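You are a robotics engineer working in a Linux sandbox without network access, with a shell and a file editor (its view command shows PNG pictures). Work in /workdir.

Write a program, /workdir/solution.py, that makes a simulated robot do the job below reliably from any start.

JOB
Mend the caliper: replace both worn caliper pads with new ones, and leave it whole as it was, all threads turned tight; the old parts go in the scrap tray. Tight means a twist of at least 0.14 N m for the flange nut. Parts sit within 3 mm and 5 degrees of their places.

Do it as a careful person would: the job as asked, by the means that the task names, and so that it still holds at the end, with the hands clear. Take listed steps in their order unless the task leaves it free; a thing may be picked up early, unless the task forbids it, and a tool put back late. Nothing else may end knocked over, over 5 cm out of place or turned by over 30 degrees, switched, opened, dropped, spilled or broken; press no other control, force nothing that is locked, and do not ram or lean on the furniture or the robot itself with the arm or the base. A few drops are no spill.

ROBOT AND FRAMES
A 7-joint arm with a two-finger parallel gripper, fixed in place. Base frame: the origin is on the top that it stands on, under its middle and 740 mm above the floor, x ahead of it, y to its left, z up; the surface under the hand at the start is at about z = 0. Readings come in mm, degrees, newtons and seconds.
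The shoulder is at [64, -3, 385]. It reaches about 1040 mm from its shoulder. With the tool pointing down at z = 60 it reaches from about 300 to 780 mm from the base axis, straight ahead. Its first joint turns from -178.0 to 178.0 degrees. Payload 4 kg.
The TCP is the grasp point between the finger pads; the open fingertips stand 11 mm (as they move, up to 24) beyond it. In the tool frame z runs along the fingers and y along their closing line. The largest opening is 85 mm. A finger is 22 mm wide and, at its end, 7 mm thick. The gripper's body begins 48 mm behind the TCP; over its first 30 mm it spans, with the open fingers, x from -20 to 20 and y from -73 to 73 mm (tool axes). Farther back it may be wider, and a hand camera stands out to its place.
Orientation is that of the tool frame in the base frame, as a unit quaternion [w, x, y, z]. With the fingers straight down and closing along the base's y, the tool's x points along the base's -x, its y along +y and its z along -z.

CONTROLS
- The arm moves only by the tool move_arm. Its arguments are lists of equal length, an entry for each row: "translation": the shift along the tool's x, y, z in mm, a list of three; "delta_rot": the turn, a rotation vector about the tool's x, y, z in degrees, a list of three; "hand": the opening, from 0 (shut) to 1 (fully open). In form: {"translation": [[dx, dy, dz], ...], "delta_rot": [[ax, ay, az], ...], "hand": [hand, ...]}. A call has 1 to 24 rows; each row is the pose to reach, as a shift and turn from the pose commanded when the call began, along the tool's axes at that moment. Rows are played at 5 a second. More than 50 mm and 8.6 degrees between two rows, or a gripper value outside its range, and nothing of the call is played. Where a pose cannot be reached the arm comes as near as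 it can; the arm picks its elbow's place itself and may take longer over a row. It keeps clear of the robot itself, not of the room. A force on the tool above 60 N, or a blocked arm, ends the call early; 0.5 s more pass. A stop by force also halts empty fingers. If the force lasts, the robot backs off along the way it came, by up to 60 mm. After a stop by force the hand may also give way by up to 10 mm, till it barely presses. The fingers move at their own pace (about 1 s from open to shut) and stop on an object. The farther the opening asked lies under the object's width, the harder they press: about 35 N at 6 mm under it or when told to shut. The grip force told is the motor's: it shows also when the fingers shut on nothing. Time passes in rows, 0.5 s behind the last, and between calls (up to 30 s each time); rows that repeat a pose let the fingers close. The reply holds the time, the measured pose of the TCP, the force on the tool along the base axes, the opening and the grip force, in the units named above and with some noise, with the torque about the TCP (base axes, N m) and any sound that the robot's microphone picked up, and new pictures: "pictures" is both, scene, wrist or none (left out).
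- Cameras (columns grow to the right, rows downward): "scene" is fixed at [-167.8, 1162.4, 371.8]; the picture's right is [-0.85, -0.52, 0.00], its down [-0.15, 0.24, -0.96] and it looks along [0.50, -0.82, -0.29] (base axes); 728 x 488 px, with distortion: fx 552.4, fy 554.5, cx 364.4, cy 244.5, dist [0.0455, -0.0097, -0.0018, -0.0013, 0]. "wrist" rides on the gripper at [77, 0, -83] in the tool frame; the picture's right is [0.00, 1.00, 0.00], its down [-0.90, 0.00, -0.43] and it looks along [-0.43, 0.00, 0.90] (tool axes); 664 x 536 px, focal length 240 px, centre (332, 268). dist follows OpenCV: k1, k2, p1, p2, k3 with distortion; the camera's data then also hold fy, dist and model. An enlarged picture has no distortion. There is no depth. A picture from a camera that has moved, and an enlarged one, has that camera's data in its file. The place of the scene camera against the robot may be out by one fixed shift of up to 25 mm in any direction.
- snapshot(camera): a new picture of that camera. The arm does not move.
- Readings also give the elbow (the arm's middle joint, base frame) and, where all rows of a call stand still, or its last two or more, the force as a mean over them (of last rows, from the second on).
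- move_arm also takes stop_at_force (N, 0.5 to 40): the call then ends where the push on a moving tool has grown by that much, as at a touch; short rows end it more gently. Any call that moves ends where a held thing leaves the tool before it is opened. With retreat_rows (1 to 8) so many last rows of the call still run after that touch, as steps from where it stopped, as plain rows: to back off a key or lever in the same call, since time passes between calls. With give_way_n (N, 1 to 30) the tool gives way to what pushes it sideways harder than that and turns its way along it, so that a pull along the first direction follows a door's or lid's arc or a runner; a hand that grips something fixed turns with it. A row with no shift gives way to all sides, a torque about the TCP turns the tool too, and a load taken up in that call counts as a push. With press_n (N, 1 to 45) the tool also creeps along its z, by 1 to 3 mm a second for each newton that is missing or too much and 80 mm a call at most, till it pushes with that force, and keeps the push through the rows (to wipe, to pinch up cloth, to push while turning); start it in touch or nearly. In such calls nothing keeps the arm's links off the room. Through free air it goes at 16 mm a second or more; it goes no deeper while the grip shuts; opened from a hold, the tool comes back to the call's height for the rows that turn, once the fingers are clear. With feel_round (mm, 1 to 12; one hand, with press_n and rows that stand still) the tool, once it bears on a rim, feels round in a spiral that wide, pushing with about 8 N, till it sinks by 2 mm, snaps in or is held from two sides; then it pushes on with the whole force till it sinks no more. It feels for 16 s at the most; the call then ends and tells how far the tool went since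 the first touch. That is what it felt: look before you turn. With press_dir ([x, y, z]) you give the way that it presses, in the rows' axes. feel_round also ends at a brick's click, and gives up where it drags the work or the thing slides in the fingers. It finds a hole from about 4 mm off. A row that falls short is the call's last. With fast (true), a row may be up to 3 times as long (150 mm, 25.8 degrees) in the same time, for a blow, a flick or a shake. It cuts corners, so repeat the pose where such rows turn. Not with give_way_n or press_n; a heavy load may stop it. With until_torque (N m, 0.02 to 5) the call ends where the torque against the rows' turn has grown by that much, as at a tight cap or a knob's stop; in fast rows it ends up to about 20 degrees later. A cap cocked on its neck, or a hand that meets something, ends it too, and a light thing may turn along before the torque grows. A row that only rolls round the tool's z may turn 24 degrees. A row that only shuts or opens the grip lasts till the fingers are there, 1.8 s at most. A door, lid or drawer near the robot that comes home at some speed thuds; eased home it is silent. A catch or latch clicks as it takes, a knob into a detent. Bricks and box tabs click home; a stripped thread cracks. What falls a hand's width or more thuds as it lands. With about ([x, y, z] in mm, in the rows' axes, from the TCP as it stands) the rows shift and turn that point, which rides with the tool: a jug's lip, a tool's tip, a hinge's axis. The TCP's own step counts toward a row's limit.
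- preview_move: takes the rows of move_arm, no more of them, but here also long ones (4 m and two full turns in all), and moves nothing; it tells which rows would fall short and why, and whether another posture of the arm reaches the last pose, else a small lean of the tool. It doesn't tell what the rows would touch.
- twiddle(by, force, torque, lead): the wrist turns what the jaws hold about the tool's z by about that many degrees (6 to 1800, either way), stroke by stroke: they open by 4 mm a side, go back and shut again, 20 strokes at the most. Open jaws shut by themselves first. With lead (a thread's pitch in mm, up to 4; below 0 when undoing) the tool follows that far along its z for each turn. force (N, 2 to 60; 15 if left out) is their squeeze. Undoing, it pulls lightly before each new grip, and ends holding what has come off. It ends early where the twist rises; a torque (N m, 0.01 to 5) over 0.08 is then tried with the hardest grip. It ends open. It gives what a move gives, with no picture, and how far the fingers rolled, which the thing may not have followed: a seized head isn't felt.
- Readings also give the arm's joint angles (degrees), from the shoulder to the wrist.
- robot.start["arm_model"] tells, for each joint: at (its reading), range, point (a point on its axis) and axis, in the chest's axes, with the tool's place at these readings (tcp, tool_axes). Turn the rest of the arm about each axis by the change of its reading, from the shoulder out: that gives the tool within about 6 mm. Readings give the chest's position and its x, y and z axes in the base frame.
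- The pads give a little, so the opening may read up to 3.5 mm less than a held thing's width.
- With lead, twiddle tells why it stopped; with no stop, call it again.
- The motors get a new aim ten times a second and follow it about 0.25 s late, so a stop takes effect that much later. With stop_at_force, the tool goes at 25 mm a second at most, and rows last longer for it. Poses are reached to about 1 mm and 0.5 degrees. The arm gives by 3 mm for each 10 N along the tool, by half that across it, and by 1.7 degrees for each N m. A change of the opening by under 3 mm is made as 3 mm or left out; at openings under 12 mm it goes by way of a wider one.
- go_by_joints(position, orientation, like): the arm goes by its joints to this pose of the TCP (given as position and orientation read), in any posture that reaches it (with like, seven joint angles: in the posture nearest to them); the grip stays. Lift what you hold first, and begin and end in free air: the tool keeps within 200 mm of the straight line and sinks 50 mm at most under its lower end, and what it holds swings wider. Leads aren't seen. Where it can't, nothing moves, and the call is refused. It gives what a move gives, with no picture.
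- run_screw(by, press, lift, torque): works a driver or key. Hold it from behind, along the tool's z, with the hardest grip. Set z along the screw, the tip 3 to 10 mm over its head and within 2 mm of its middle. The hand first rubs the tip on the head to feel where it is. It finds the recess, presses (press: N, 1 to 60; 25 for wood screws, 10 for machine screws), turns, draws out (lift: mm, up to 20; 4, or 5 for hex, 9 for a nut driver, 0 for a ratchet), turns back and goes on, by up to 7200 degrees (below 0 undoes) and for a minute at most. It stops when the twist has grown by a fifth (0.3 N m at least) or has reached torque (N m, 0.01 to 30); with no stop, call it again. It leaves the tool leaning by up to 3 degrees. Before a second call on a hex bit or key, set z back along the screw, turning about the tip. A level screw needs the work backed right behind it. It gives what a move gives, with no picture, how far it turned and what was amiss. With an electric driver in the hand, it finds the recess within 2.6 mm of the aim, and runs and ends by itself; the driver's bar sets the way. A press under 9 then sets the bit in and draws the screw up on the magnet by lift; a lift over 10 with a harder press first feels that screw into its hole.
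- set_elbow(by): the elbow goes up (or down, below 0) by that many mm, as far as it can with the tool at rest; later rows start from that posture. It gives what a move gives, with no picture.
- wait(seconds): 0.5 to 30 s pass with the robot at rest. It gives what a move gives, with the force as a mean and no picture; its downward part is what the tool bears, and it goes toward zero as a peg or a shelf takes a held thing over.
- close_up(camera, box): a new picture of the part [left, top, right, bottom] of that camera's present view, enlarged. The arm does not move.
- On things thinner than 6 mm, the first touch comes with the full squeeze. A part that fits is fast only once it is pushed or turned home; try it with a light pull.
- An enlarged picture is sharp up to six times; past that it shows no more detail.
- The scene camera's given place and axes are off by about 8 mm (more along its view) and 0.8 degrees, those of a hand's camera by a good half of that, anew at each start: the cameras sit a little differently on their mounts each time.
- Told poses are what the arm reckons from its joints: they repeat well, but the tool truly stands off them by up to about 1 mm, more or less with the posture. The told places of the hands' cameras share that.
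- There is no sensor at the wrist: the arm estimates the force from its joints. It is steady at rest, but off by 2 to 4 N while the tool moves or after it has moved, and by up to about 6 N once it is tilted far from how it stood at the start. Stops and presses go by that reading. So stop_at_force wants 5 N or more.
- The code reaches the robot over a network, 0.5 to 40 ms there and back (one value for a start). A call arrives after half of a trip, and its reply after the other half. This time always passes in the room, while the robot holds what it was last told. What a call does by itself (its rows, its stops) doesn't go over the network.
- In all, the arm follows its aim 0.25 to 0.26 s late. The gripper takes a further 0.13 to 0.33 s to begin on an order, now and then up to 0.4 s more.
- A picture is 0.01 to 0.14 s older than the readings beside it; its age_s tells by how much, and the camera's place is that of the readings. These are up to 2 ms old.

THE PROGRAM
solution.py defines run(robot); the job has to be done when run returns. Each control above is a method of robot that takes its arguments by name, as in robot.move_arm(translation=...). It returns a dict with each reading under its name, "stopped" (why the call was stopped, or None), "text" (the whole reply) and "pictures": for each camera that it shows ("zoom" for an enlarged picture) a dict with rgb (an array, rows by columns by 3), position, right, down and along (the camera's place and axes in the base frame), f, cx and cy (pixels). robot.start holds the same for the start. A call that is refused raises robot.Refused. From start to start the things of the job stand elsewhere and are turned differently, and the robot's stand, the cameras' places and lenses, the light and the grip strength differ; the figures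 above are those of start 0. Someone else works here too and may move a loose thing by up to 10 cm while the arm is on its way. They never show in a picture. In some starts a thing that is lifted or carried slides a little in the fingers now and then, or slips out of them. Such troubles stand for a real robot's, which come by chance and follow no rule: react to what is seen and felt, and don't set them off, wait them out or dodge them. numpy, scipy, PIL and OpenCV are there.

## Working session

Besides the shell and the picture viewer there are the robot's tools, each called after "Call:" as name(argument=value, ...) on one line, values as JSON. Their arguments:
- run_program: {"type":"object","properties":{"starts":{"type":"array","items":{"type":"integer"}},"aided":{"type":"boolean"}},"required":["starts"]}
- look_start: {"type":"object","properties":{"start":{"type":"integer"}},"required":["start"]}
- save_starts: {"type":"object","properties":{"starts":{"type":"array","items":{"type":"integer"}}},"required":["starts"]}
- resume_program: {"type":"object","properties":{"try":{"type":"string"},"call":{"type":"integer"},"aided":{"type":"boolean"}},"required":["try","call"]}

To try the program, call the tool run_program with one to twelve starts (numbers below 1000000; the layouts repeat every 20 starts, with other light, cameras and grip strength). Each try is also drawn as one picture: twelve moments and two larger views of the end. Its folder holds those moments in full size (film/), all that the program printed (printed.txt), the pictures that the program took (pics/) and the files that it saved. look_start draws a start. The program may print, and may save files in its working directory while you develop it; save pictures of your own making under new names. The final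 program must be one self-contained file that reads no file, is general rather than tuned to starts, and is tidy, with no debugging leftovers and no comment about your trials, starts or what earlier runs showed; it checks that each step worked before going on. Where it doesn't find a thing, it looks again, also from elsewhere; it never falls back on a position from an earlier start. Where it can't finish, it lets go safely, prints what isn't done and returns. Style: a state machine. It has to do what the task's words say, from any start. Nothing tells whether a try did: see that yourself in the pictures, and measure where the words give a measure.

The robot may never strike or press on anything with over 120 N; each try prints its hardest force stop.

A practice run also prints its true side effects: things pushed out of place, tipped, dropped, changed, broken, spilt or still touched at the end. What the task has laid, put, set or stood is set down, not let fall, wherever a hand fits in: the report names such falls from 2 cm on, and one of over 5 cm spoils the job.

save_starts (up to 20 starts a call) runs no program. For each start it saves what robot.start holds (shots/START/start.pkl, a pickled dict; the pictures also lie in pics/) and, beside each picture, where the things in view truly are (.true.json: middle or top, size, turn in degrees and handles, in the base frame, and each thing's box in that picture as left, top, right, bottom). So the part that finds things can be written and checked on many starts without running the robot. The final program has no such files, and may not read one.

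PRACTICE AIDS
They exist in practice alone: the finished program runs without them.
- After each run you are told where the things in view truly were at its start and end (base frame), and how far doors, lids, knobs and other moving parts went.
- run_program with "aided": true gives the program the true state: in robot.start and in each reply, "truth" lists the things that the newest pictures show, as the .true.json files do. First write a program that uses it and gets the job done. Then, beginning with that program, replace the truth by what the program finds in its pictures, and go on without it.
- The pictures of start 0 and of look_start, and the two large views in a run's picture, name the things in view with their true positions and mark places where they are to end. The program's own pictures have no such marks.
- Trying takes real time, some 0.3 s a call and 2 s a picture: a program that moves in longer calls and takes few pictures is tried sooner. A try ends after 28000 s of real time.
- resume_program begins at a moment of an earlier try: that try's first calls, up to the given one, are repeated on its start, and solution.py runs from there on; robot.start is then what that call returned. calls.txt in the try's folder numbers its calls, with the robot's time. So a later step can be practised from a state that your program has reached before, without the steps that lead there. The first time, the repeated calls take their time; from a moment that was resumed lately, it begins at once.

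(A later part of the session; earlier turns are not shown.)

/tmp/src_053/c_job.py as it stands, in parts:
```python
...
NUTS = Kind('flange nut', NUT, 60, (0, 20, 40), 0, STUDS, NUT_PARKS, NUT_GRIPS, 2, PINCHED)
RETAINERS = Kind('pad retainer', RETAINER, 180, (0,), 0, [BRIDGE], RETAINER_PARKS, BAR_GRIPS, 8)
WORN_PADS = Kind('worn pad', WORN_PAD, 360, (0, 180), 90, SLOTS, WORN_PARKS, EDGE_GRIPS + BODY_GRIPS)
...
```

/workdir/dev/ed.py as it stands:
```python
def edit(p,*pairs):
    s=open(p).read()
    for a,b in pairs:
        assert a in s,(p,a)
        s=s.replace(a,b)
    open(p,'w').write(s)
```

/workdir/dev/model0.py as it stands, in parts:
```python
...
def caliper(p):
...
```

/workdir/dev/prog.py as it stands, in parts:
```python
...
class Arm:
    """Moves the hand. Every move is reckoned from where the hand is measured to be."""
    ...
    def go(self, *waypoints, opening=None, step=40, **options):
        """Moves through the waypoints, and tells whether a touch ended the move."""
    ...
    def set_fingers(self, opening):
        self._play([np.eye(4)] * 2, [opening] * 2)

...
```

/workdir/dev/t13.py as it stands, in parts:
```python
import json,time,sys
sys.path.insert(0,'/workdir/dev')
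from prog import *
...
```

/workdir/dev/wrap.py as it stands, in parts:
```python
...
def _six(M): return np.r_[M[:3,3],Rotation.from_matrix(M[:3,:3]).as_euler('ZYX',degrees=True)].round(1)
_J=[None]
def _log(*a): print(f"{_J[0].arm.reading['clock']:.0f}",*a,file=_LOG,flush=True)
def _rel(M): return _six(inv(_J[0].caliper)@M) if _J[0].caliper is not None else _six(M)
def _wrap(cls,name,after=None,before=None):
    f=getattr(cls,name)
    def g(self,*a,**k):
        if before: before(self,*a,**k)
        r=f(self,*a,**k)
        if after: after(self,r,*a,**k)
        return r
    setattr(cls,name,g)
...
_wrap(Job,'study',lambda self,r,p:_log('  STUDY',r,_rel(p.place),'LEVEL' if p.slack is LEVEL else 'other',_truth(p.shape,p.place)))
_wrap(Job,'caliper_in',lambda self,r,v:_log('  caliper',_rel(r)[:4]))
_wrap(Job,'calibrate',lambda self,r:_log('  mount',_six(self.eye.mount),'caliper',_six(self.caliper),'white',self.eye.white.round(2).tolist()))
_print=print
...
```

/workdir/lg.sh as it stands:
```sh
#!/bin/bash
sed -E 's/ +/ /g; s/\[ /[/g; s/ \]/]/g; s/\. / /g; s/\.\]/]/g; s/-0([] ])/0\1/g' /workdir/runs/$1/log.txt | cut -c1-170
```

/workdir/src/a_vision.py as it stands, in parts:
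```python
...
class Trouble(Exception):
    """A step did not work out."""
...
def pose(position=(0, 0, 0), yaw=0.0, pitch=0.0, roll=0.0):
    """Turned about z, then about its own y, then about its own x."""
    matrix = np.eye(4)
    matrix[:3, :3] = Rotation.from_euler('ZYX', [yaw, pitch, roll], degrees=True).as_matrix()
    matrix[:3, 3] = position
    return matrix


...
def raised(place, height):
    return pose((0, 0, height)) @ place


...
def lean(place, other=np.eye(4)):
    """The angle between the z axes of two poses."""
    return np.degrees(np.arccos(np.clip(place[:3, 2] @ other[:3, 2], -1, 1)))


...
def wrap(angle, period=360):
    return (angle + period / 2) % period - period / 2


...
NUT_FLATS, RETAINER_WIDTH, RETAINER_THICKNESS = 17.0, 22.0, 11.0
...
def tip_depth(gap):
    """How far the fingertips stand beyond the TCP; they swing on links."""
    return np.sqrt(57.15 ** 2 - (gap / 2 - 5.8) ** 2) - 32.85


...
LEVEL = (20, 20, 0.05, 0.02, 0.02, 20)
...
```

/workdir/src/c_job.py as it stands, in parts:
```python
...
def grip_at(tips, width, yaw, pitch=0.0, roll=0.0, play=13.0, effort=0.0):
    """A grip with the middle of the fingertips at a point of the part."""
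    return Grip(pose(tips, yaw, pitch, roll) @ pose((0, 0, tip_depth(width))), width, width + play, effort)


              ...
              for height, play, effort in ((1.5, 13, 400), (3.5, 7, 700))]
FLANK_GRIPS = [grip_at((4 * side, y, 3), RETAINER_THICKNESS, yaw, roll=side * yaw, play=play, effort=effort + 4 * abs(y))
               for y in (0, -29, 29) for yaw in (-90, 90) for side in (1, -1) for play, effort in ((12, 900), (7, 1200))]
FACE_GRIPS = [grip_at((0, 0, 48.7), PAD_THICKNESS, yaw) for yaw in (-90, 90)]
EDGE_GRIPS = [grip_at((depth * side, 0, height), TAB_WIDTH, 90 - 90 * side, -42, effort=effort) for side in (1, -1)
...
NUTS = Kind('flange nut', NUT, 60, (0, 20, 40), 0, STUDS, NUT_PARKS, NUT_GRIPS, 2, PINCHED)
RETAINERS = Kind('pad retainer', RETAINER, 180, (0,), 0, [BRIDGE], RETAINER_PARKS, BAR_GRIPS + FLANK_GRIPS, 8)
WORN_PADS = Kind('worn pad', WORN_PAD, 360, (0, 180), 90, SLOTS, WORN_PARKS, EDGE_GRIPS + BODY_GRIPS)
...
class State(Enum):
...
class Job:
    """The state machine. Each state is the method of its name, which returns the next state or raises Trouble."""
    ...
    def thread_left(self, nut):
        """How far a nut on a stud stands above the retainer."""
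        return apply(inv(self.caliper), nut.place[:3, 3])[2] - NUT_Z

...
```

```bash
cd /workdir; cat > /tmp/e.py <<'E'
import sys; sys.path.insert(0,'/workdir/dev')
from ed import edit
edit('/workdir/src/c_job.py',
('''FLANK_GRIPS = [grip_at((4 * side, y, 3), RETAINER_THICKNESS, yaw, roll=side * yaw, play=play, effort=effort + 4 * abs(y))
               for y in (0, -29, 29) for yaw in (-90, 90) for side in (1, -1) for play, effort in ((12, 900), (7, 1200))]
''','''BAR_GRIPS += [grip_at((4 * side, y, 3), RETAINER_THICKNESS, yaw, roll=side * yaw, play=play, effort=effort + 4 * abs(y))
              for y in (0, -29, 29) for yaw in (-90, 90) for side in (1, -1) for play, effort in ((12, 900), (7, 1200))]
'''),("BAR_GRIPS + FLANK_GRIPS, 8)","BAR_GRIPS, 8)"))
edit('/workdir/dev/wrap.py',("_wrap(Job,'caliper_in'","_wrap(Job,'plan',lambda self,r,p,s:_log('  plan','HELD' if self.grip else '',_six(r[0].place@pose((0,0,-tip_depth(r[0].width)))),r[0].opening,'seat',_rel(r[1].place)[:2],round(lean(r[1].tilt))))\n_wrap(Job,'caliper_in'"))
E
python3 /tmp/e.py
cat > dev/x11.py <<'E'
_pull=Arm.pull; _lower=Arm.lower; _seen=set(); _P=0.4; _rng=[None]
def _chance(key):
    if _rng[0] is None: _rng[0]=np.random.default_rng(int(abs(_J[0].caliper[0,3])*1e4))
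    if key in _seen: return False
    _seen.add(key); return _rng[0].random()<_P
def _release(self,what,h):
    rng=_rng[0]; d=rng.uniform(-1.5,1.5,2); a=rng.uniform(-2,2)
    t=pose((*d,0))@self.hand; t[:3,:3]=pose(yaw=a)[:3,:3]@t[:3,:3]; self.go(t,stop_at_force=10)
    with suppress(Trouble): self.set_fingers(self.gap+6)
    with suppress(Trouble): self.set_fingers(0)
    raise Trouble(f'INJECTED {what} {_J[0].part.kind.name} {h:.0f}')
def _drop(self,height):
    part=_J[0].part
    if not _chance((id(part),'take',part.slack is LEVEL)): return _pull(self,height)
    h=_rng[0].uniform(30,58) if part.kind is WORN_PADS else _rng[0].uniform(10,45); _pull(self,h)
    _release(self,'take',h)
def _drop2(self,target,depth=0.0,beyond=0.0):
    job=_J[0]
    if beyond!=8 or not _chance((id(job.part),'put',depth>0)): return _lower(self,target,depth,beyond)
    h=depth+_rng[0].uniform(5,30); self.go(raised(target,h))
    _release(self,'put',h)
Arm.pull=_drop; Arm.lower=_drop2
MOST_TROUBLES=22
def _stop(self):
    if all(map(self.fitted,self.nuts+self.new)) and not self.grip and all(self.thread_left(n)<7.8 for n in self.nuts): _print('REACHED'); return State.DONE
    return _choose(self)
_choose=Job.choose; Job.choose=_stop
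_last=[None,0]
def print(*a,**k):
    if 'file' in k: return _print(*a,**k)
    _log('!!',*a); _last[1]=_last[1]+1 if a==_last[0] else 0; _last[0]=a
    if _last[1]<2 and 'INJECTED' not in a[0]: _print(*a,**k)
    if _last[1]>=3: _J[0].troubles=99
E
./build.sh dev/x11.py
```

```text
1463 dev/prog.py
```

Call:
run_program(starts=[160,161,163,164,168,173,167,171], aided=true)

```text
start 160: the program ran to its end; ended at 618 s after 242 calls; force stops 0; side effects: none; picture: runs/055_start160/film.png
truly, at the start (base frame, mm): pad retainer middle [275.0, 480.0, 92.0], turned -90.0 degrees; new caliper pad middle [236.0, 250.0, 45.0], turned -90.0 degrees; new caliper pad middle [311.0, 250.0, 45.0], turned -90.0 degrees; flange nut middle [275.0, 550.0, 104.0], turned -90.0 degrees; flange nut middle [275.0, 410.0, 104.0], turned -90.0 degrees; worn caliper pad middle [256.0, 480.0, 73.0], turned -90.0 degrees; worn caliper pad middle [294.0, 480.0, 73.0], turned 90.0 degrees; scrap top [275.0, 730.0, 16.0], turned -90.0 degrees; brake caliper middle [275.0, 480.0, 63.0], turned -90.0 degrees; caliper board middle [305.0, 480.0, 13.0], turned -90.0 degrees; caliper leaflet middle [568.0, 471.0, 133.0], turned -90.0 degrees
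truly, at the end (base frame, mm): pad retainer middle [184.0, 480.0, 25.0], turned 90.0 degrees; new caliper pad middle [236.0, 250.0, 45.0], turned -90.0 degrees; new caliper pad middle [311.0, 250.0, 45.0], turned -90.0 degrees; flange nut middle [386.0, 329.0, 18.0], turned 30.0 degrees; flange nut middle [388.0, 380.0, 18.0], turned -33.0 degrees; worn caliper pad middle [275.0, 768.0, 20.0], turned 179.0 degrees; worn caliper pad middle [294.0, 480.0, 73.0], turned 90.0 degrees; scrap top [275.0, 730.0, 16.0], turned -90.0 degrees; scrap tray middle [275.0, 730.0, 27.0], turned -90.0 degrees; brake caliper middle [276.0, 480.0, 63.0], turned -90.0 degrees; caliper board middle [305.0, 480.0, 13.0], turned -90.0 degrees; caliper leaflet middle [568.0, 471.0, 133.0], turned -90.0 degrees
PARK: the pad retainer has left the fingers
views[0].n,f'{s:.2f}',*(('in hand',_six(inv(views[0].hand)@p)) if pivot is not None else (_rel(p),)),_truth(shape,p))
                                     ~~~~~^^^
IndexError: list index out of range

clock 618.2

start 161: the program ran to its end; ended at 1136 s after 536 calls; force stops 0; side effects: none; picture: runs/055_start161/film.png
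truly, at the start (base frame, mm): pad retainer middle [275.0, 430.0, 92.0], turned -90.0 degrees; new caliper pad middle [236.0, 200.0, 45.0], turned -90.0 degrees; new caliper pad middle [311.0, 200.0, 45.0], turned -90.0 degrees; flange nut middle [275.0, 500.0, 104.0], turned -90.0 degrees; flange nut middle [275.0, 360.0, 104.0], turned -90.0 degrees; worn caliper pad middle [256.0, 430.0, 73.0], turned -90.0 degrees; worn caliper pad middle [294.0, 430.0, 73.0], turned 90.0 degrees; scrap top [275.0, 680.0, 16.0], turned -90.0 degrees; caliper leaflet middle [568.0, 364.0, 133.0], turned -90.0 degrees; blue shorts middle [295.0, -74.0, 33.0], its own corners (two of the hem, then the upper outer ends) [[287.0, -126.0, 1.0], [404.0, -121.0, 1.0], [418.0, -13.0, 3.0], [269.0, 14.0, 3.0]], the middle of its top edge [374.0, -58.0, 1.0], 18% lying open; brake caliper middle [275.0, 430.0, 63.0], turned -90.0 degrees; caliper board middle [305.0, 430.0, 13.0], turned -90.0 degrees
truly, at the end (base frame, mm): pad retainer middle [276.0, 430.0, 92.0], turned -90.0 degrees; new caliper pad middle [261.0, 431.0, 73.0], turned -90.0 degrees; new caliper pad middle [290.0, 430.0, 73.0], turned 90.0 degrees; flange nut middle [306.0, 491.0, 96.0], turned 153.0 degrees; flange nut middle [275.0, 360.0, 104.0], turned -56.0 degrees; worn caliper pad middle [277.0, 723.0, 20.0], turned 180.0 degrees; worn caliper pad middle [277.0, 647.0, 20.0], turned 0.0 degrees; scrap top [275.0, 680.0, 16.0], turned -90.0 degrees; brake caliper middle [275.0, 430.0, 63.0], turned -90.0 degrees; caliper board middle [305.0, 430.0, 13.0], turned -90.0 degrees; caliper leaflet middle [568.0, 364.0, 133.0], turned -90.0 degrees; scrap tray middle [275.0, 680.0, 27.0], turned -90.0 degrees
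PARK: there is no way to take the flange nut where it is to go
PARK: there is no way to take the flange nut where it is to go
Not done: install (flange nut)
clock 1136.4

start 163: the program ran to its end; ended at 509 s after 201 calls; force stops 0; side effects: none; picture: runs/055_start163/film.png
truly, at the start (base frame, mm): pad retainer middle [225.0, 480.0, 92.0], turned -90.0 degrees; new caliper pad middle [185.0, 250.0, 45.0], turned -90.0 degrees; new caliper pad middle [260.0, 250.0, 45.0], turned -90.0 degrees; flange nut middle [225.0, 550.0, 104.0], turned -90.0 degrees; flange nut middle [225.0, 410.0, 104.0], turned -90.0 degrees; worn caliper pad middle [206.0, 480.0, 73.0], turned -90.0 degrees; worn caliper pad middle [244.0, 480.0, 73.0], turned 90.0 degrees; scrap top [225.0, 730.0, 16.0], turned -90.0 degrees; brake caliper middle [225.0, 480.0, 63.0], turned -90.0 degrees; caliper board middle [255.0, 480.0, 13.0], turned -90.0 degrees; caliper leaflet middle [520.0, 526.0, 133.0], turned -93.0 degrees; scrap tray middle [225.0, 730.0, 27.0], turned -90.0 degrees
truly, at the end (base frame, mm): pad retainer middle [225.0, 480.0, 92.0], turned -90.0 degrees; new caliper pad middle [185.0, 250.0, 45.0], turned -90.0 degrees; new caliper pad middle [260.0, 250.0, 45.0], turned -90.0 degrees; flange nut middle [201.0, 549.0, 92.0], turned 126.0 degrees; flange nut middle [336.0, 382.0, 18.0], turned 29.0 degrees; worn caliper pad middle [206.0, 480.0, 73.0], turned -90.0 degrees; worn caliper pad middle [244.0, 480.0, 73.0], turned 90.0 degrees; scrap top [225.0, 730.0, 16.0], turned -90.0 degrees; brake caliper middle [225.0, 480.0, 63.0], turned -90.0 degrees; caliper board middle [255.0, 480.0, 13.0], turned -90.0 degrees; scrap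 tray middle [225.0, 730.0, 27.0], turned -90.0 degrees; caliper leaflet middle [520.0, 526.0, 133.0], turned -93.0 degrees
PARK: there is no way to take the flange nut where it is to go
PARK: there is no way to take the flange nut where it is to go
Not done: park (flange nut), park (pad retainer), scrap (worn pad), scrap (worn pad), install (new pad), install (new pad), install (pad retainer), install (flange nut), install (flange nut)
clock 509.2

start 164: the program ran to its end; ended at 559 s after 234 calls; force stops 0; side effects: none; picture: runs/055_start164/film.png
truly, at the start (base frame, mm): pad retainer middle [225.0, 530.0, 92.0], turned -90.0 degrees; new caliper pad middle [185.0, 300.0, 45.0], turned -90.0 degrees; new caliper pad middle [260.0, 300.0, 45.0], turned -90.0 degrees; flange nut middle [225.0, 600.0, 104.0], turned -90.0 degrees; flange nut middle [225.0, 460.0, 104.0], turned -90.0 degrees; worn caliper pad middle [206.0, 530.0, 73.0], turned -90.0 degrees; worn caliper pad middle [244.0, 530.0, 73.0], turned 90.0 degrees; scrap top [225.0, 780.0, 16.0], turned -90.0 degrees; caliper leaflet middle [529.0, 534.0, 133.0], turned -89.0 degrees; brake caliper middle [225.0, 530.0, 63.0], turned -90.0 degrees; caliper board middle [255.0, 530.0, 13.0], turned -90.0 degrees
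truly, at the end (base frame, mm): pad retainer middle [345.0, 552.0, 19.0], turned -90.0 degrees; new caliper pad middle [185.0, 300.0, 45.0], turned -90.0 degrees; new caliper pad middle [260.0, 300.0, 45.0], turned -90.0 degrees; flange nut middle [143.0, 675.0, 22.0], turned -139.0 degrees; flange nut middle [337.0, 432.0, 18.0], turned -29.0 degrees; worn caliper pad middle [222.0, 820.0, 20.0], turned -178.0 degrees; worn caliper pad middle [244.0, 530.0, 73.0], turned 90.0 degrees; scrap top [225.0, 780.0, 16.0], turned -90.0 degrees; scrap tray middle [225.0, 780.0, 27.0], turned -90.0 degrees; brake caliper middle [225.0, 530.0, 63.0], turned -90.0 degrees; caliper board middle [255.0, 530.0, 13.0], turned -90.0 degrees; caliper leaflet middle [529.0, 534.0, 133.0], turned -89.0 degrees
views[0].n,f'{s:.2f}',*(('in hand',_six(inv(views[0].hand)@p)) if pivot is not None else (_rel(p),)),_truth(shape,p))
                                     ~~~~~^^^
IndexError: list index out of range

clock 559.2

start 168: the program ran to its end; ended at 622 s after 248 calls; force stops 0; side effects: none; picture: runs/055_start168/film.png
truly, at the start (base frame, mm): pad retainer middle [275.0, 530.0, 92.0], turned -90.0 degrees; new caliper pad middle [236.0, 300.0, 45.0], turned -90.0 degrees; new caliper pad middle [311.0, 300.0, 45.0], turned -90.0 degrees; flange nut middle [275.0, 600.0, 104.0], turned -90.0 degrees; flange nut middle [275.0, 460.0, 104.0], turned -90.0 degrees; worn caliper pad middle [256.0, 530.0, 73.0], turned -90.0 degrees; worn caliper pad middle [294.0, 530.0, 73.0], turned 90.0 degrees; scrap top [275.0, 780.0, 16.0], turned -90.0 degrees; brake caliper middle [275.0, 530.0, 63.0], turned -90.0 degrees; caliper board middle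 [305.0, 530.0, 13.0], turned -90.0 degrees; caliper leaflet middle [580.0, 530.0, 133.0], turned -90.0 degrees
truly, at the end (base frame, mm): pad retainer middle [394.0, 552.0, 19.0], turned -90.0 degrees; new caliper pad middle [236.0, 300.0, 45.0], turned -90.0 degrees; new caliper pad middle [311.0, 300.0, 45.0], turned -90.0 degrees; worn caliper pad middle [276.0, 808.0, 20.0], turned 180.0 degrees; worn caliper pad middle [294.0, 530.0, 73.0], turned 90.0 degrees; scrap top [275.0, 780.0, 16.0], turned -90.0 degrees; scrap tray middle [275.0, 780.0, 27.0], turned -90.0 degrees; brake caliper middle [275.0, 530.0, 63.0], turned -90.0 degrees; caliper board middle [305.0, 530.0, 13.0], turned -90.0 degrees; caliper leaflet middle [580.0, 530.0, 133.0], turned -90.0 degrees
views[0].n,f'{s:.2f}',*(('in hand',_six(inv(views[0].hand)@p)) if pivot is not None else (_rel(p),)),_truth(shape,p))
                                     ~~~~~^^^
IndexError: list index out of range

clock 622.0

start 173: the program ran to its end; ended at 813 s after 357 calls; force stops 0; side effects: pc pad is still touched; picture: runs/055_start173/film.png
truly, at the start (base frame, mm): pad retainer middle [225.0, 430.0, 92.0], turned -90.0 degrees; new caliper pad middle [185.0, 200.0, 45.0], turned -90.0 degrees; new caliper pad middle [260.0, 200.0, 45.0], turned -90.0 degrees; flange nut middle [225.0, 500.0, 104.0], turned -90.0 degrees; flange nut middle [225.0, 360.0, 104.0], turned -90.0 degrees; worn caliper pad middle [206.0, 430.0, 73.0], turned -90.0 degrees; worn caliper pad middle [244.0, 430.0, 73.0], turned 90.0 degrees; scrap top [225.0, 680.0, 16.0], turned -90.0 degrees; caliper leaflet middle [520.0, 430.0, 133.0], turned -89.0 degrees; blue shorts middle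 [246.0, -74.0, 33.0], its own corners (two of the hem, then the upper outer ends) [[237.0, -126.0, 1.0], [354.0, -121.0, 1.0], [368.0, -13.0, 3.0], [219.0, 14.0, 3.0]], the middle of its top edge [324.0, -57.0, 1.0], 18% lying open
truly, at the end (base frame, mm): pad retainer middle [345.0, 452.0, 19.0], turned -90.0 degrees; new caliper pad middle [216.0, 392.0, 179.0], turned -133.0 degrees; new caliper pad middle [83.0, 437.0, 9.0], turned -101.0 degrees; flange nut middle [337.0, 330.0, 18.0], turned 30.0 degrees; worn caliper pad middle [225.0, 722.0, 20.0], turned -180.0 degrees; worn caliper pad middle [224.0, 648.0, 20.0], turned 0.0 degrees; scrap top [225.0, 680.0, 16.0], turned -90.0 degrees; brake caliper middle [225.0, 430.0, 63.0], turned -90.0 degrees; caliper board middle [255.0, 430.0, 13.0], turned -90.0 degrees; caliper leaflet middle [520.0, 430.0, 133.0], turned -89.0 degrees; scrap tray middle [225.0, 680.0, 27.0], turned -90.0 degrees
solution.py:1528: UserWarning: Gimbal lock detected. Setting third angle to zero since it is not possible to uniquely determine all angles.
  _wrap(Job,'plan',lambda self,r,p,s:_log('  plan','HELD' if self.grip else '',_six(r[0].place@pose((0,0,-tip_depth(r[0].width)))),r[0].opening,'seat',_rel(r[1].place)[:2],round(lean(r[1].tilt))))
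INSTALL: the arm fell short of a pose
INSTALL: the arm fell short of a pose
The hand may not be clear: the arm fell short of a pose
Not done: install (new pad), install (new pad), install (pad retainer), install (flange nut), install (flange nut)
clock 812.6

start 167: the program ran to its end; ended at 681 s after 295 calls; force stops 0; side effects: none; picture: runs/055_start167/film.png
truly, at the start (base frame, mm): pad retainer middle [275.0, 480.0, 92.0], turned -90.0 degrees; new caliper pad middle [235.0, 250.0, 45.0], turned -90.0 degrees; new caliper pad middle [310.0, 250.0, 45.0], turned -90.0 degrees; flange nut middle [275.0, 550.0, 104.0], turned -90.0 degrees; flange nut middle [275.0, 410.0, 104.0], turned -90.0 degrees; worn caliper pad middle [256.0, 480.0, 73.0], turned -90.0 degrees; worn caliper pad middle [294.0, 480.0, 73.0], turned 90.0 degrees; scrap top [275.0, 730.0, 16.0], turned -90.0 degrees; caliper leaflet middle [570.0, 447.0, 133.0], turned -88.0 degrees; brake caliper middle [275.0, 480.0, 63.0], turned -90.0 degrees; caliper board middle [305.0, 480.0, 13.0], turned -90.0 degrees
truly, at the end (base frame, mm): pad retainer middle [395.0, 502.0, 19.0], turned -90.0 degrees; new caliper pad middle [236.0, 250.0, 45.0], turned -90.0 degrees; new caliper pad middle [311.0, 250.0, 45.0], turned -90.0 degrees; flange nut middle [388.0, 332.0, 18.0], turned -32.0 degrees; worn caliper pad middle [275.0, 770.0, 20.0], turned 180.0 degrees; worn caliper pad middle [275.0, 690.0, 20.0], turned 0.0 degrees; scrap top [275.0, 730.0, 16.0], turned -90.0 degrees; scrap tray middle [275.0, 730.0, 27.0], turned -90.0 degrees; brake caliper middle [275.0, 480.0, 63.0], turned -90.0 degrees; caliper board middle [305.0, 480.0, 13.0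], turned -90.0 degrees; caliper leaflet middle [570.0, 447.0, 133.0], turned -88.0 degrees
views[0].n,f'{s:.2f}',*(('in hand',_six(inv(views[0].hand)@p)) if pivot is not None else (_rel(p),)),_truth(shape,p))
                                     ~~~~~^^^
IndexError: list index out of range

clock 681.5

start 171: the program ran to its end; ended at 1254 s after 531 calls; force stops 0; side effects: none; picture: runs/055_start171/film.png
truly, at the start (base frame, mm): pad retainer middle [275.0, 480.0, 92.0], turned -90.0 degrees; new caliper pad middle [235.0, 250.0, 45.0], turned -90.0 degrees; new caliper pad middle [310.0, 250.0, 45.0], turned -90.0 degrees; flange nut middle [275.0, 550.0, 104.0], turned -90.0 degrees; flange nut middle [275.0, 410.0, 104.0], turned -90.0 degrees; worn caliper pad middle [256.0, 480.0, 73.0], turned -90.0 degrees; worn caliper pad middle [294.0, 480.0, 73.0], turned 90.0 degrees; scrap top [275.0, 730.0, 16.0], turned -90.0 degrees; brake caliper middle [275.0, 480.0, 63.0], turned -90.0 degrees; caliper board middle [305.0, 480.0, 13.0], turned -90.0 degrees; caliper leaflet middle [577.0, 487.0, 133.0], turned -89.0 degrees; scrap tray middle [275.0, 730.0, 27.0], turned -90.0 degrees
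truly, at the end (base frame, mm): pad retainer middle [201.0, 480.0, 23.0], turned 90.0 degrees; new caliper pad middle [261.0, 480.0, 73.0], turned -90.0 degrees; new caliper pad middle [290.0, 481.0, 73.0], turned 90.0 degrees; flange nut middle [387.0, 331.0, 18.0], turned 15.0 degrees; flange nut middle [387.0, 381.0, 18.0], turned 26.0 degrees; worn caliper pad middle [274.0, 770.0, 20.0], turned -180.0 degrees; worn caliper pad middle [274.0, 699.0, 20.0], turned 0.0 degrees; scrap top [275.0, 730.0, 16.0], turned -90.0 degrees; brake caliper middle [275.0, 480.0, 63.0], turned -90.0 degrees; caliper board middle [305.0, 480.0, 13.0], turned -90.0 degrees; scrap tray middle [275.0, 730.0, 27.0], turned -90.0 degrees; caliper leaflet middle [577.0, 487.0, 133.0], turned -89.0 degrees
PARK: the pad retainer has left the fingers
PARK: there is no way to take the pad retainer where it is to go
PARK: there is no way to take the pad retainer where it is to go
Not done: install (pad retainer), install (flange nut), install (flange nut)
clock 1254.2
```

```bash
cd /workdir; for s in 160 161 163 164 167 168 171 173; do echo "# $s"; ./lg.sh 055_start$s | grep -E -A12 'INJECTED' | grep -E '!!|STUDY|fit nut' | awk '/!!/{n=0} n++<3' | cut -c1-120 | awk '/fit nut/&&$6<0.3{next}1'; done
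```

```text
# 160
205 !! PARK: INJECTED take flange nut 32
207 fit nut pic 27 0.43 [0.6 -69.8 97.8 111 0 0] err [-1.3 0.5 1.1] tilt 24
218 fit nut pic 28 0.50 [0.5 -70 97.6 157.6 0 0] err [-1.4 0.4 0.9] tilt 24
277 !! PARK: INJECTED put flange nut 17
281 fit nut pic 32 0.75 [113.3 -100.4 0.1 -122.8 -0.3 -0.1] err [0.4 0 -0.6] tilt 0
291 fit nut pic 33 0.48 [0.2 70.2 87.5 59.4 0 0] err [0.2 0.5 0.8] tilt 0
443 !! PARK: INJECTED take pad retainer 28
474 STUDY True [-8.4 0.2 91.6 179.9 -70.6 -179.8] other err [-0.3 0.5 -0.9] tilt 110
615 !! SCRAP: INJECTED put worn pad 24
# 161
204 !! PARK: INJECTED take flange nut 30
206 fit nut pic 27 0.51 [0 -69.9 98.8 85 0 0] err [-0.9 1.7 1.9] tilt 25 <<<<
214 fit nut pic 28 0.55 [-0.2 -69.7 96.3 115.3 0 0] err [-1.1 1.9 -0.6] tilt 25
273 !! PARK: INJECTED put flange nut 22
276 fit nut pic 32 0.78 [112 -101.1 0 166.8 -0.1 -0.1] err [0.1 0.4 -0.8] tilt 0
287 fit nut pic 33 0.67 [0 70.4 87.5 0 0 0] err [0.2 0 0.7] tilt 0
417 !! PARK: INJECTED put flange nut 6
421 fit nut pic 37 0.64 in hand [0.1 0 -32.7 -180 2.4 0] err [-0.6 -0.2 -0.4] tilt 1
429 fit nut pic 38 0.76 [112.1 -150.6 0 59.9 0 0] err [0.1 0 -0.9] tilt 0
594 !! INSTALL: INJECTED take new pad 32
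617 STUDY True [30.8 -229.9 0 0.2 0 0] LEVEL err [0.2 -0.3 -0.3] tilt 0
674 !! INSTALL: INJECTED put new pad 61
705 STUDY True [20.7 0.6 27.6 179.9 0.2 -0.2] other err [0.2 0 -0.7] tilt 0
736 !! INSTALL: INJECTED take pad retainer 19
770 STUDY True [120.5 22.4 6 180 0 0] LEVEL err [-0.4 -1.1 -0.3] tilt 0
807 !! INSTALL: INJECTED put pad retainer 50
838 STUDY True [0.3 -0.3 79.4 179.8 0.1 0.2] other err [0.4 -0.7 0.1] tilt 0
1094 !! INSTALL: INJECTED take flange nut 19
1098 fit nut pic 90 0.75 [112.5 -149.4 0 176.6 0 0] err [-0.5 0.1 -0.9] tilt 0
1100 fit nut pic 91 0.75 [112.7 -149.5 0 176.8 0 0] err [-0.3 0 -0.9] tilt 0
1117 !! INSTALL: INJECTED put flange nut 29
1121 !! PARK: there is no way to take the flange nut where it is to go
# 163
208 !! PARK: INJECTED take flange nut 22
211 fit nut pic 27 0.77 [0 -69.9 96.1 81.3 0 0] err [-0.3 -0.2 0.3] tilt 0
221 fit nut pic 28 0.75 [0.1 -69.8 96.1 81.1 0 0] err [-0.1 0 0.2] tilt 0
282 !! PARK: INJECTED put flange nut 22
285 fit nut pic 32 0.73 [110.7 -98.3 0.1 60.5 0.3 -0.1] err [-0.6 -0.4 -0.8] tilt 0
296 fit nut pic 33 0.60 [0.3 70.1 87.5 59.3 0 0] err [-0.1 -0.1 0.6] tilt 0
427 !! PARK: INJECTED take flange nut 45
# 164
206 !! PARK: INJECTED take flange nut 28
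208 fit nut pic 27 0.70 [0.1 -69.6 96.2 138.9 0 0] err [-0.2 0.4 0.1] tilt 0
218 fit nut pic 28 0.70 [0 -69.6 96.1 -161.6 0 0] err [-0.3 0.4 0] tilt 0
421 !! PARK: INJECTED take flange nut 33
443 !! PARK: INJECTED take pad retainer 26
475 STUDY True [-0.3 0 78.8 0 0.4 0] other err [0.2 0 -0.7] tilt 0
556 !! SCRAP: INJECTED put worn pad 8
# 167
350 !! PARK: INJECTED take flange nut 17
354 fit nut pic 32 0.72 [0 70.4 96.3 79.9 0 0] err [0.1 0.4 0.3] tilt 0
362 fit nut pic 33 0.64 [0.4 70.1 96.4 138.8 0 0] err [0.5 0.1 0.4] tilt 0
424 !! PARK: INJECTED put flange nut 10
428 fit nut pic 37 0.73 [113.7 -148.5 0 178.3 0.2 -0.2] err [0.6 -0.5 -0.9] tilt 0
443 !! PARK: INJECTED take pad retainer 14
475 STUDY True [0.2 0.9 79.2 -179.8 -0.2 0] other err [0.3 -0.1 -0.2] tilt 0
586 !! SCRAP: INJECTED take worn pad 40
624 STUDY True [21.1 0.9 28 -180 0.5 -0.1] other err [0.3 -0.2 -0.4] tilt 0
678 !! SCRAP: INJECTED put worn pad 25
# 168
359 !! PARK: INJECTED put flange nut 7
362 fit nut pic 33 0.75 [114 -149 0 58.4 0 -0.2] err [0.1 -0.2 -0.8] tilt 0
378 !! PARK: INJECTED take pad retainer 25
408 STUDY True [0.1 0.1 79 -179.8 -0.5 0.1] other err [0.1 -0.2 -0.3] tilt 0
447 !! PARK: INJECTED put pad retainer 24
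481 STUDY True [118.3 22.3 6 179.5 0 0] LEVEL err [-0.7 0.1 -0.2] tilt 0
526 !! SCRAP: INJECTED take worn pad 56
563 STUDY True [-20.7 -1.1 27.3 -0.1 0.4 -0.2] other err [0 -0.4 -1] tilt 0
618 !! SCRAP: INJECTED put worn pad 22
# 171
203 !! PARK: INJECTED take flange nut 12
206 fit nut pic 27 0.72 [0.1 -70 96.3 138.8 0 0] err [-0.1 0.2 0.7] tilt 0
215 fit nut pic 28 0.75 [0 -70.2 96.1 -162.1 0 0] err [-0.2 0 0.4] tilt 0
274 !! PARK: INJECTED put flange nut 17
278 fit nut pic 32 0.73 [111.9 -99.1 0 176.2 0.2 0.1] err [-0.3 0.2 -0.6] tilt 0
289 fit nut pic 33 0.57 [0.2 69.7 87.5 58.8 0 0] err [0 0 0.8] tilt 0
416 !! PARK: INJECTED take flange nut 22
420 fit nut pic 36 0.75 [0.5 70.2 96.2 80.5 0 0] err [0.3 0.4 0.6] tilt 0
431 fit nut pic 37 0.66 [0.6 69.9 96.4 80 0 0] err [0.4 0.2 0.7] tilt 0
512 !! PARK: INJECTED take pad retainer 40
543 STUDY True [1.7 0.2 90.4 -179.5 -9.5 7.9] other err [-0.3 0.6 0.3] tilt 12
610 !! SCRAP: INJECTED take worn pad 46
648 STUDY True [-20.3 -0.5 27.6 -0.1 0.5 -0.1] other err [0.3 -0.2 -0.5] tilt 0
804 !! INSTALL: INJECTED take new pad 29
827 STUDY True [30.6 -230.6 0 -0.2 0 0] LEVEL err [-0.1 0.6 -0.1] tilt 0
883 !! INSTALL: INJECTED put new pad 65
914 STUDY True [19.9 -18.2 54.7 179.2 0.4 30.8] other err [0.3 0.1 -1.1] tilt 31
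976 !! INSTALL: INJECTED put pad retainer 51
1006 STUDY True [-8.6 0.4 91.2 -179.9 -75 179.3] other err [0.2 0.7 -0.2] tilt 106
# 173
510 !! INSTALL: INJECTED put new pad 74
546 STUDY True [19.7 -0.6 83.3 -19.8 89.9 160.7] other err [-0.3 -0.3 -0.7] tilt 90
592 !! PARK: INJECTED put new pad 28
622 STUDY True [111.2 -251.2 0 -93.4 0 0] LEVEL err [0.1 0 -0.5] tilt 0
671 !! INSTALL: INJECTED put new pad 58
707 STUDY True [20 -0.5 84.4 15.8 85.9 -164] other err [0.5 -0.3 -1.8] tilt 90
745 !! INSTALL: INJECTED take new pad 21
773 STUDY True [17.3 -0.4 82 -179.3 82.6 -0.5] other err [-0.1 -0.1 -0.7] tilt 83
```

```bash
cd /workdir; ./lg.sh 055_start160 | awk '/INJECTED take pad ret/{c++} c>=1' | grep -v swing | head -32; echo; ./lg.sh 055_start173 | tail -42 | cut -c1-260
```

```text
443 !! PARK: INJECTED take pad retainer 28
443 == RECOVER
445 fingers 20 20.1 0.1
455 swung [68 38 5 80 -4 62 -107] [282 488 260 136]
464 swung [63 37 -4 80 2 63 9] [286 483 270 -104]
473 swung [67 36 0 81 0 63 129] [269 488 270 16]
474 fit ret pic 39 0.58 [-8.4 0.2 91.6 179.9 -70.6 -179.8] err [-0.3 0.5 -0.9] tilt 110
474 STUDY True [-8.4 0.2 91.6 179.9 -70.6 -179.8] other err [-0.3 0.5 -0.9] tilt 110
474 == PARK
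474 plan [4 0 3 90 0 90] 23.0 seat [-88 0] 38
497 fit ret pic 42 0.58 [-8.6 -0.1 92.5 179.7 -70.3 -179.6] err [-0.6 0.2 0.1] tilt 110
497 plan [4 0 3 90 0 90] 23.0 seat [-88 0] 38
505 lower short -0.1 lateral [0.3 0] hand [-20.7 -0.1 118 90 0 -19.9] F [-0.3, 0.3, 0.3] q [117 67 71 99 -58 51 -121]
510 fingers 0 11.2 31.4
514 plan HELD [4 0 3 90 0 90] 23.0 seat [-88 0] 38
523 swung [69 36 -5 90 4 54 14] [210 480 230 -90]
525 !! PARK: the pad retainer has left the fingers
525 == RECOVER
527 fingers 20 19.6 0.0
539 swung [70 34 -8 91 5 55 -114] [185 475 243 145]
548 swung [70 34 -6 87 4 60 7] [196 485 269 -95]
558 swung [72 33 -7 87 4 60 126] [179 486 270 25]
559 fit ret pic 43 0.51 [-91.3 -0.5 12.3 0.3 -74.6 179.9] err [0.7 -0.2 -1] tilt 106
559 STUDY True [-91.3 -0.5 12.3 0.3 -74.6 179.9] other err [0.7 -0.2 -1] tilt 106
559 == SCRAP
578 swung [77 40 9 73 -6 68 25] [226 535 280 -86]
580 fit tray pic 46 0.59 [0.5 249.8 0 0 0 0] err [0.3 0.1 -0.1] tilt 0
580 plan [8.2 0 54.9 0 -42 0] 41.0 seat [0.5 320.8] 21
587 swung [75 43 12 71 -9 66 117] [264 539 253 0]
589 fit worn pic 47 0.42 [-19.2 0 28.3 0.1 0 0] err [0.3 0.3 0.2] tilt 0
589 plan [8.2 0 54.9 0 -42 0] 41.0 seat [0.5 320.8] 21
594 lower short -0.4 lateral [-0.2 -0.3] hand [-27.1 -0.3 100.4 0.4 -42.5 0.2] F [0.4, -1.5, -0.6] q [117 62 40 101 16 29 72]

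745 !! INSTALL: INJECTED take new pad 21
745 == RECOVER
746 fingers 20 19.9 0.0
750 swing from [64 32 -10 93 7 56 -76] [163 198 742]
753 swung [65 32 -9 93 5 56 -115] [214 452 256 141]
756 swing from [64 31 -8 92 5 58 -113] [160 190 747]
762 swung [62 31 -12 92 7 58 5] [228 445 270 -99]
765 swing from [63 31 -12 92 7 58 3] [162 190 746]
772 swung [66 31 -7 92 4 57 125] [212 452 270 20]
773 fit new pic 64 0.67 [17.3 -0.4 82 -179.3 82.6 -0.5] err [-0.1 -0.1 -0.7] tilt 83
773 STUDY True [17.3 -0.4 82 -179.3 82.6 -0.5] other err [-0.1 -0.1 -0.7] tilt 83
773 == INSTALL
773 plan [-5.6 0 53.5 0 -42 0] 41.0 seat [-20.4 0] 0
791 fit new pic 67 0.64 [18.1 -1.4 82 -179.5 82.6 -0.6] err [0.7 -1 -0.7] tilt 83
791 plan [-5.6 0 53.5 0 -42 0] 41.0 seat [-20.4 0] 0
797 lower short 0.1 lateral [0.2 0] hand [-49.5 -2.7 112.6 -178.9 40.4 -0.3] F [1.0, -0.5, 0.9] q [94 51 -10 110 -114 -54 23]
798 fingers 0 28.1 35.2
802 plan HELD [-5.6 0 53.5 0 -42 0] 41.0 seat [-20.4 0] 0
809 go failed: at [179.4 427.4 214.9 -43.8 -21.5 0.5] aim [array([183.2, 430.1, 215.5, -0.2, -42 , 0]), array([183.2, 430.1, 186.7, -0.2, -42 , 0])] [49.6, 79.9, -95.9, 9
809 !! INSTALL: the arm fell short of a pose
809 == RECOVER
809 swing from [50 80 -96 90 -101 -117 175] [337 307 465]
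809 == INSTALL
809 plan HELD [-5.6 0 53.5 0 -42 0] 41.0 seat [-20.4 0] 0
810 go failed: at [178.9 426.6 214.6 -43.5 -22.2 0.8] aim [array([183.2, 430.1, 218.3, -0.2, -42 , 0]), array([183.2, 430.1, 186.7, -0.2, -42 , 0])] [50.0, 79.8, -95.5, 9
810 !! INSTALL: the arm fell short of a pose
810 == RECOVER
810 swing from [50 80 -96 90 -101 -118 175] [335 308 466]
810 == INSTALL
810 plan HELD [-5.6 0 53.5 0 -42 0] 41.0 seat [-20.4 0] 0
811 go failed: at [178.3 425.8 214.5 -43 -22 0.8] aim [array([183.2, 430.1, 218.4, -0.2, -42 , 0]), array([183.2, 430.1, 186.7, -0.2, -42 , 0])] [49.9, 79.8, -95.6, 90.6,
811 !! INSTALL: the arm fell short of a pose
811 == RECOVER
811 swing from [50 80 -96 91 -101 -117 175] [335 308 466]
811 == INSTALL
811 plan HELD [-5.6 0 53.5 0 -42 0] 41.0 seat [-20.4 0] 0
812 go failed: at [177.2 425.4 214.7 -42.5 -22.5 1.1] aim [array([183.2, 430.1, 218.4, -0.2, -42 , 0]), array([183.2, 430.1, 186.7, -0.2, -42 , 0])] [50.3, 79.6, -95.3, 9
812 !! INSTALL: the arm fell short of a pose
812 == GIVE_UP
813 go failed: at [200 405.3 224.8 -43 -18.2 1] aim [array([295.5, 331 , 266.6, -42.5, 0 , 0])] [43.5, 80.3, -100.7, 96.3, -101.4, -117.5, 175.4] clock: 812.6 position: [
813 !! The hand may not be clear: the arm fell short of a pose
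813 !! Not done: install (new pad), install (new pad), install (pad retainer), install (flange nut), install (flange nut)
```

```bash
cd /workdir; ./lg.sh 055_start161 | awk '/INJECTED put flange nut 29/{c++} c>=1' | grep -vE 'swing|swung' | head -14; ./lg.sh 055_start163 | awk '/INJECTED take flange nut 45/{c++} c>=1' | grep -vE 'swing|swung' | head -24;  ./lg.sh 055_start164 | awk '/INJECTED take flange nut 33/{c++} c>=1' | grep -vE 'swing|swung' | head -16; ./lg.sh 055_start173 | awk '/INJECTED put new pad 74/{c++} c>=1' | grep -vE 'swing|swung' | head -48
```

```text
1117 !! INSTALL: INJECTED put flange nut 29
1117 == RECOVER
1119 fingers 20 19.9 0.0
1119 fit nut pic 94 0.00 [0.8 68.3 0.1 -179.8 0.3 0.2] err [-30.1 7 -78.8] tilt 105 <<<<
1121 fit nut pic 95 0.00 [0.8 68.3 0.1 -179.8 0.3 0.2] err [-30.1 7 -78.8] tilt 105 <<<<
1121 fit nut pic 97 0.51 [46.4 71 0 66.9 0 0] err [15.5 9.6 -78.9] tilt 105 <<<<
1121 == INSTALL
1121 == PARK
1121 !! PARK: there is no way to take the flange nut where it is to go
1121 == RECOVER
1124 fingers 85.0 85.1 0.0
1126 fit nut pic 98 0.51 [46.1 71.3 0 69.8 0 0] err [15.2 9.8 -78.9] tilt 105 <<<<
1126 == INSTALL
1126 == PARK
427 !! PARK: INJECTED take flange nut 45
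427 == RECOVER
428 fingers 20 20.2 0.2
430 caliper [0.2 -0.1 0 -0.1]
430 fit nut pic 36 0.10 [0.2 69.9 106.3 99.5 0 0] err [23.9 0.7 31.4] tilt 180 <<<<
432 caliper [0.2 -0.2 0 0]
432 fit nut pic 37 0.06 [0.2 69.9 118.2 74.5 0 0] err [23.9 0.7 43.3] tilt 180 <<<<
432 fit nut pic 39 0.16 [51.2 71.4 0 29.7 0 0] err [74.9 2.2 -74.9] tilt 180 <<<<
432 fit nut pic 40 0.01 [46.6 -83.8 0 33.2 0 0] err [-64.6 14 -0.9] tilt 0 <<<<
432 fit nut pic 41 0.28 [10.6 -403.7 -12 -23.3 0 0] err [-100.6 -305.9 -12.9] tilt 0 <<<<
432 caliper [0.3 -0.4 0 0]
432 fit nut pic 42 0.04 [0.3 -70.4 101.1 16.4 0 0] err [24 -139.7 26.3] tilt 180 <<<<
432 caliper [0.3 -0.2 0 0]
432 fit nut pic 43 0.07 [0.2 69.9 118.8 11 0 0] err [23.9 0.7 44] tilt 180 <<<<
432 fit nut pic 44 0.26 [25.6 75.8 62.2 62.7 1.1 7.9] err [49.9 6.3 -12.8] tilt 180 <<<<
432 fit nut pic 45 0.07 [50.2 -89.6 -0.8 33.1 17.6 -2.9] err [-59.9 9.2 -1.9] tilt 0 <<<<
432 fit nut pic 46 0.39 [9.8 -390.6 0.2 36.3 -13.9 33.9] err [-100.5 -295.9 -1.7] tilt 0 <<<<
432 fit nut pic 47 0.64 [-20 63.7 106.8 21.2 -4.3 11.4] err [3.7 -6.7 31.8] tilt 180 <<<<
470 fit nut pic 48 0.48 [-25.6 67.4 80.2 122.2 0 28.4] err [0.2 -0.5 4.6] tilt 180 <<<<
470 STUDY True [-25.6 67.4 80.2 122.2 0 28.4] other err [0.2 -0.5 4.6] tilt 180 <<<<
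470 == PARK
470 plan [0 0 2.6 60 0 0] 30.0 seat [112 -150] 0
494 fit nut pic 51 0.53 [-24.4 67 79.4 140 -9.3 26.9] err [1.5 -0.8 3.9] tilt 180 <<<<
494 !! PARK: there is no way to take the flange nut where it is to go
421 !! PARK: INJECTED take flange nut 33
421 == RECOVER
423 fingers 20 20.0 0.0
425 caliper [0.3 0.5 0 -0.1]
425 fit nut pic 36 0.09 [0.4 70.5 107.2 -141.8 0 0] err [81.7 -74.5 102.1] tilt 105 <<<<
427 caliper [0.1 0.4 0 0]
427 fit nut pic 37 0.05 [0.2 70.5 122.8 174.5 0 0] err [81.4 -74.5 117.8] tilt 105 <<<<
427 fit nut pic 39 0.03 [49.8 90.8 0 51.1 0 0] err [131 -54.1 -5.1] tilt 105 <<<<
427 fit nut pic 40 0.50 [-82.5 150.5 0 45.7 0 0] err [-1.5 5.3 -5.1] tilt 105 <<<<
427 == PARK
427 plan [0 29 1.5 -90 0 0] 35.0 seat [120 21] 0
431 fit ret pic 41 0.76 [0.5 0.2 78.9 0 0 -0.1] err [-0.1 0.2 -0.5] tilt 0
431 plan [0 29 1.5 -90 0 0] 35.0 seat [120 21] 0
436 lower short -0.6 lateral [0.4 0.4] hand [0.9 29.7 103.9 -90 -0.2 -0.1] F [-2.1, -0.1, -0.6] q [81 55 14 75 -15 52 27]
438 fingers 0 22.0 43.8
442 fingers 28.0 28.4 0.1
510 !! INSTALL: INJECTED put new pad 74
510 == RECOVER
511 fingers 20 19.9 0.1
546 fit new pic 49 0.58 [19.7 -0.6 83.3 -19.8 89.9 160.7] err [-0.3 -0.3 -0.7] tilt 90
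546 STUDY True [19.7 -0.6 83.3 -19.8 89.9 160.7] other err [-0.3 -0.3 -0.7] tilt 90
546 == INSTALL
546 == PARK
546 plan [0 0 48.7 -90 0 0] 18.0 seat [112 -273] 40
567 fit new pic 52 0.60 [30.7 -229.6 0 -0.1 0 0] err [0.6 0.2 -0.5] tilt 0
567 plan [0 0 48.7 -90 0 0] 18.0 seat [112 -273] 40
573 lower short 0.2 lateral [0.2 -0.7] hand [31 -230.4 73.2 -90 0.3 0.2] F [0.2, -0.8, 1.3] q [45 40 -1 139 12 1 33]
574 fingers 0 4.7 33.7
576 plan HELD [0 0 48.7 -90 0 0] 18.0 seat [112 -273] 40
587 fit new pic 53 0.68 in hand [-0.2 -0.1 -73.5 90 0.1 -0.1] err [0 -1.1 -0.3] tilt 50
590 fingers 10.7 10.9 0.1
592 fingers 0 0.0 29.2
592 !! PARK: INJECTED put new pad 28
592 == RECOVER
593 fingers 20 19.9 0.0
622 fit new pic 54 0.55 [111.2 -251.1 -0.2 -93.4 0.1 0] err [0.1 0 -0.7] tilt 0
622 STUDY True [111.2 -251.2 0 -93.4 0 0] LEVEL err [0.1 0 -0.5] tilt 0
622 == INSTALL
622 plan [-5.6 0 53.5 0 -42 0] 41.0 seat [-20.4 0] 0
644 fit new pic 57 0.51 [110.9 -251.4 0 -93.5 0 0] err [-0.1 -0.3 -0.5] tilt 0
644 plan [-5.6 0 53.5 0 -42 0] 41.0 seat [-20.4 0] 0
650 lower short 0.2 lateral [0.2 -0.6] hand [112.5 -230.6 71.3 -94 -41.9 0.4] F [-0.2, -1.1, 3.6] q [49 60 -8 94 30 67 8]
652 fingers 0 28.1 35.8
653 plan HELD [-5.6 0 53.5 0 -42 0] 41.0 seat [-20.4 0] 0
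665 fit new pic 58 0.58 in hand [-31.3 -0.2 -68.1 0.1 41.4 -0.1] err [0.8 -0.2 -0.8] tilt 1
665 caliper [0.6 -0.5 -0.3 0]
669 fingers 34.1 34.3 0.1
671 fingers 0 0.0 28.7
671 !! INSTALL: INJECTED put new pad 58
671 == RECOVER
672 fingers 20 19.9 0.0
707 fit new pic 60 0.66 [20 -0.5 84.4 15.8 85.9 -164] err [0.5 -0.3 -1.8] tilt 90
707 STUDY True [20 -0.5 84.4 15.8 85.9 -164] other err [0.5 -0.3 -1.8] tilt 90
707 == INSTALL
707 plan [-5.6 0 53.5 0 -42 0] 41.0 seat [-20.4 0] 0
732 fit new pic 63 0.58 [20.1 -0.8 83.3 -7.4 89.9 172.7] err [0.2 -0.7 -0.7] tilt 90
732 plan [-5.6 0 53.5 0 -42 0] 41.0 seat [-20.4 0] 0
738 lower short -0.4 lateral [0.2 0.2] hand [-50.9 -0.4 104.3 179.3 48 -0.7] F [-2.2, -1.2, 0.2] q [120 58 22 107 44 41 -145]
739 fingers 0 28.1 36.3
743 fingers 34.1 34.3 0.1
745 fingers 0 0.0 29.0
745 !! INSTALL: INJECTED take new pad 21
745 == RECOVER
746 fingers 20 19.9 0.0
```

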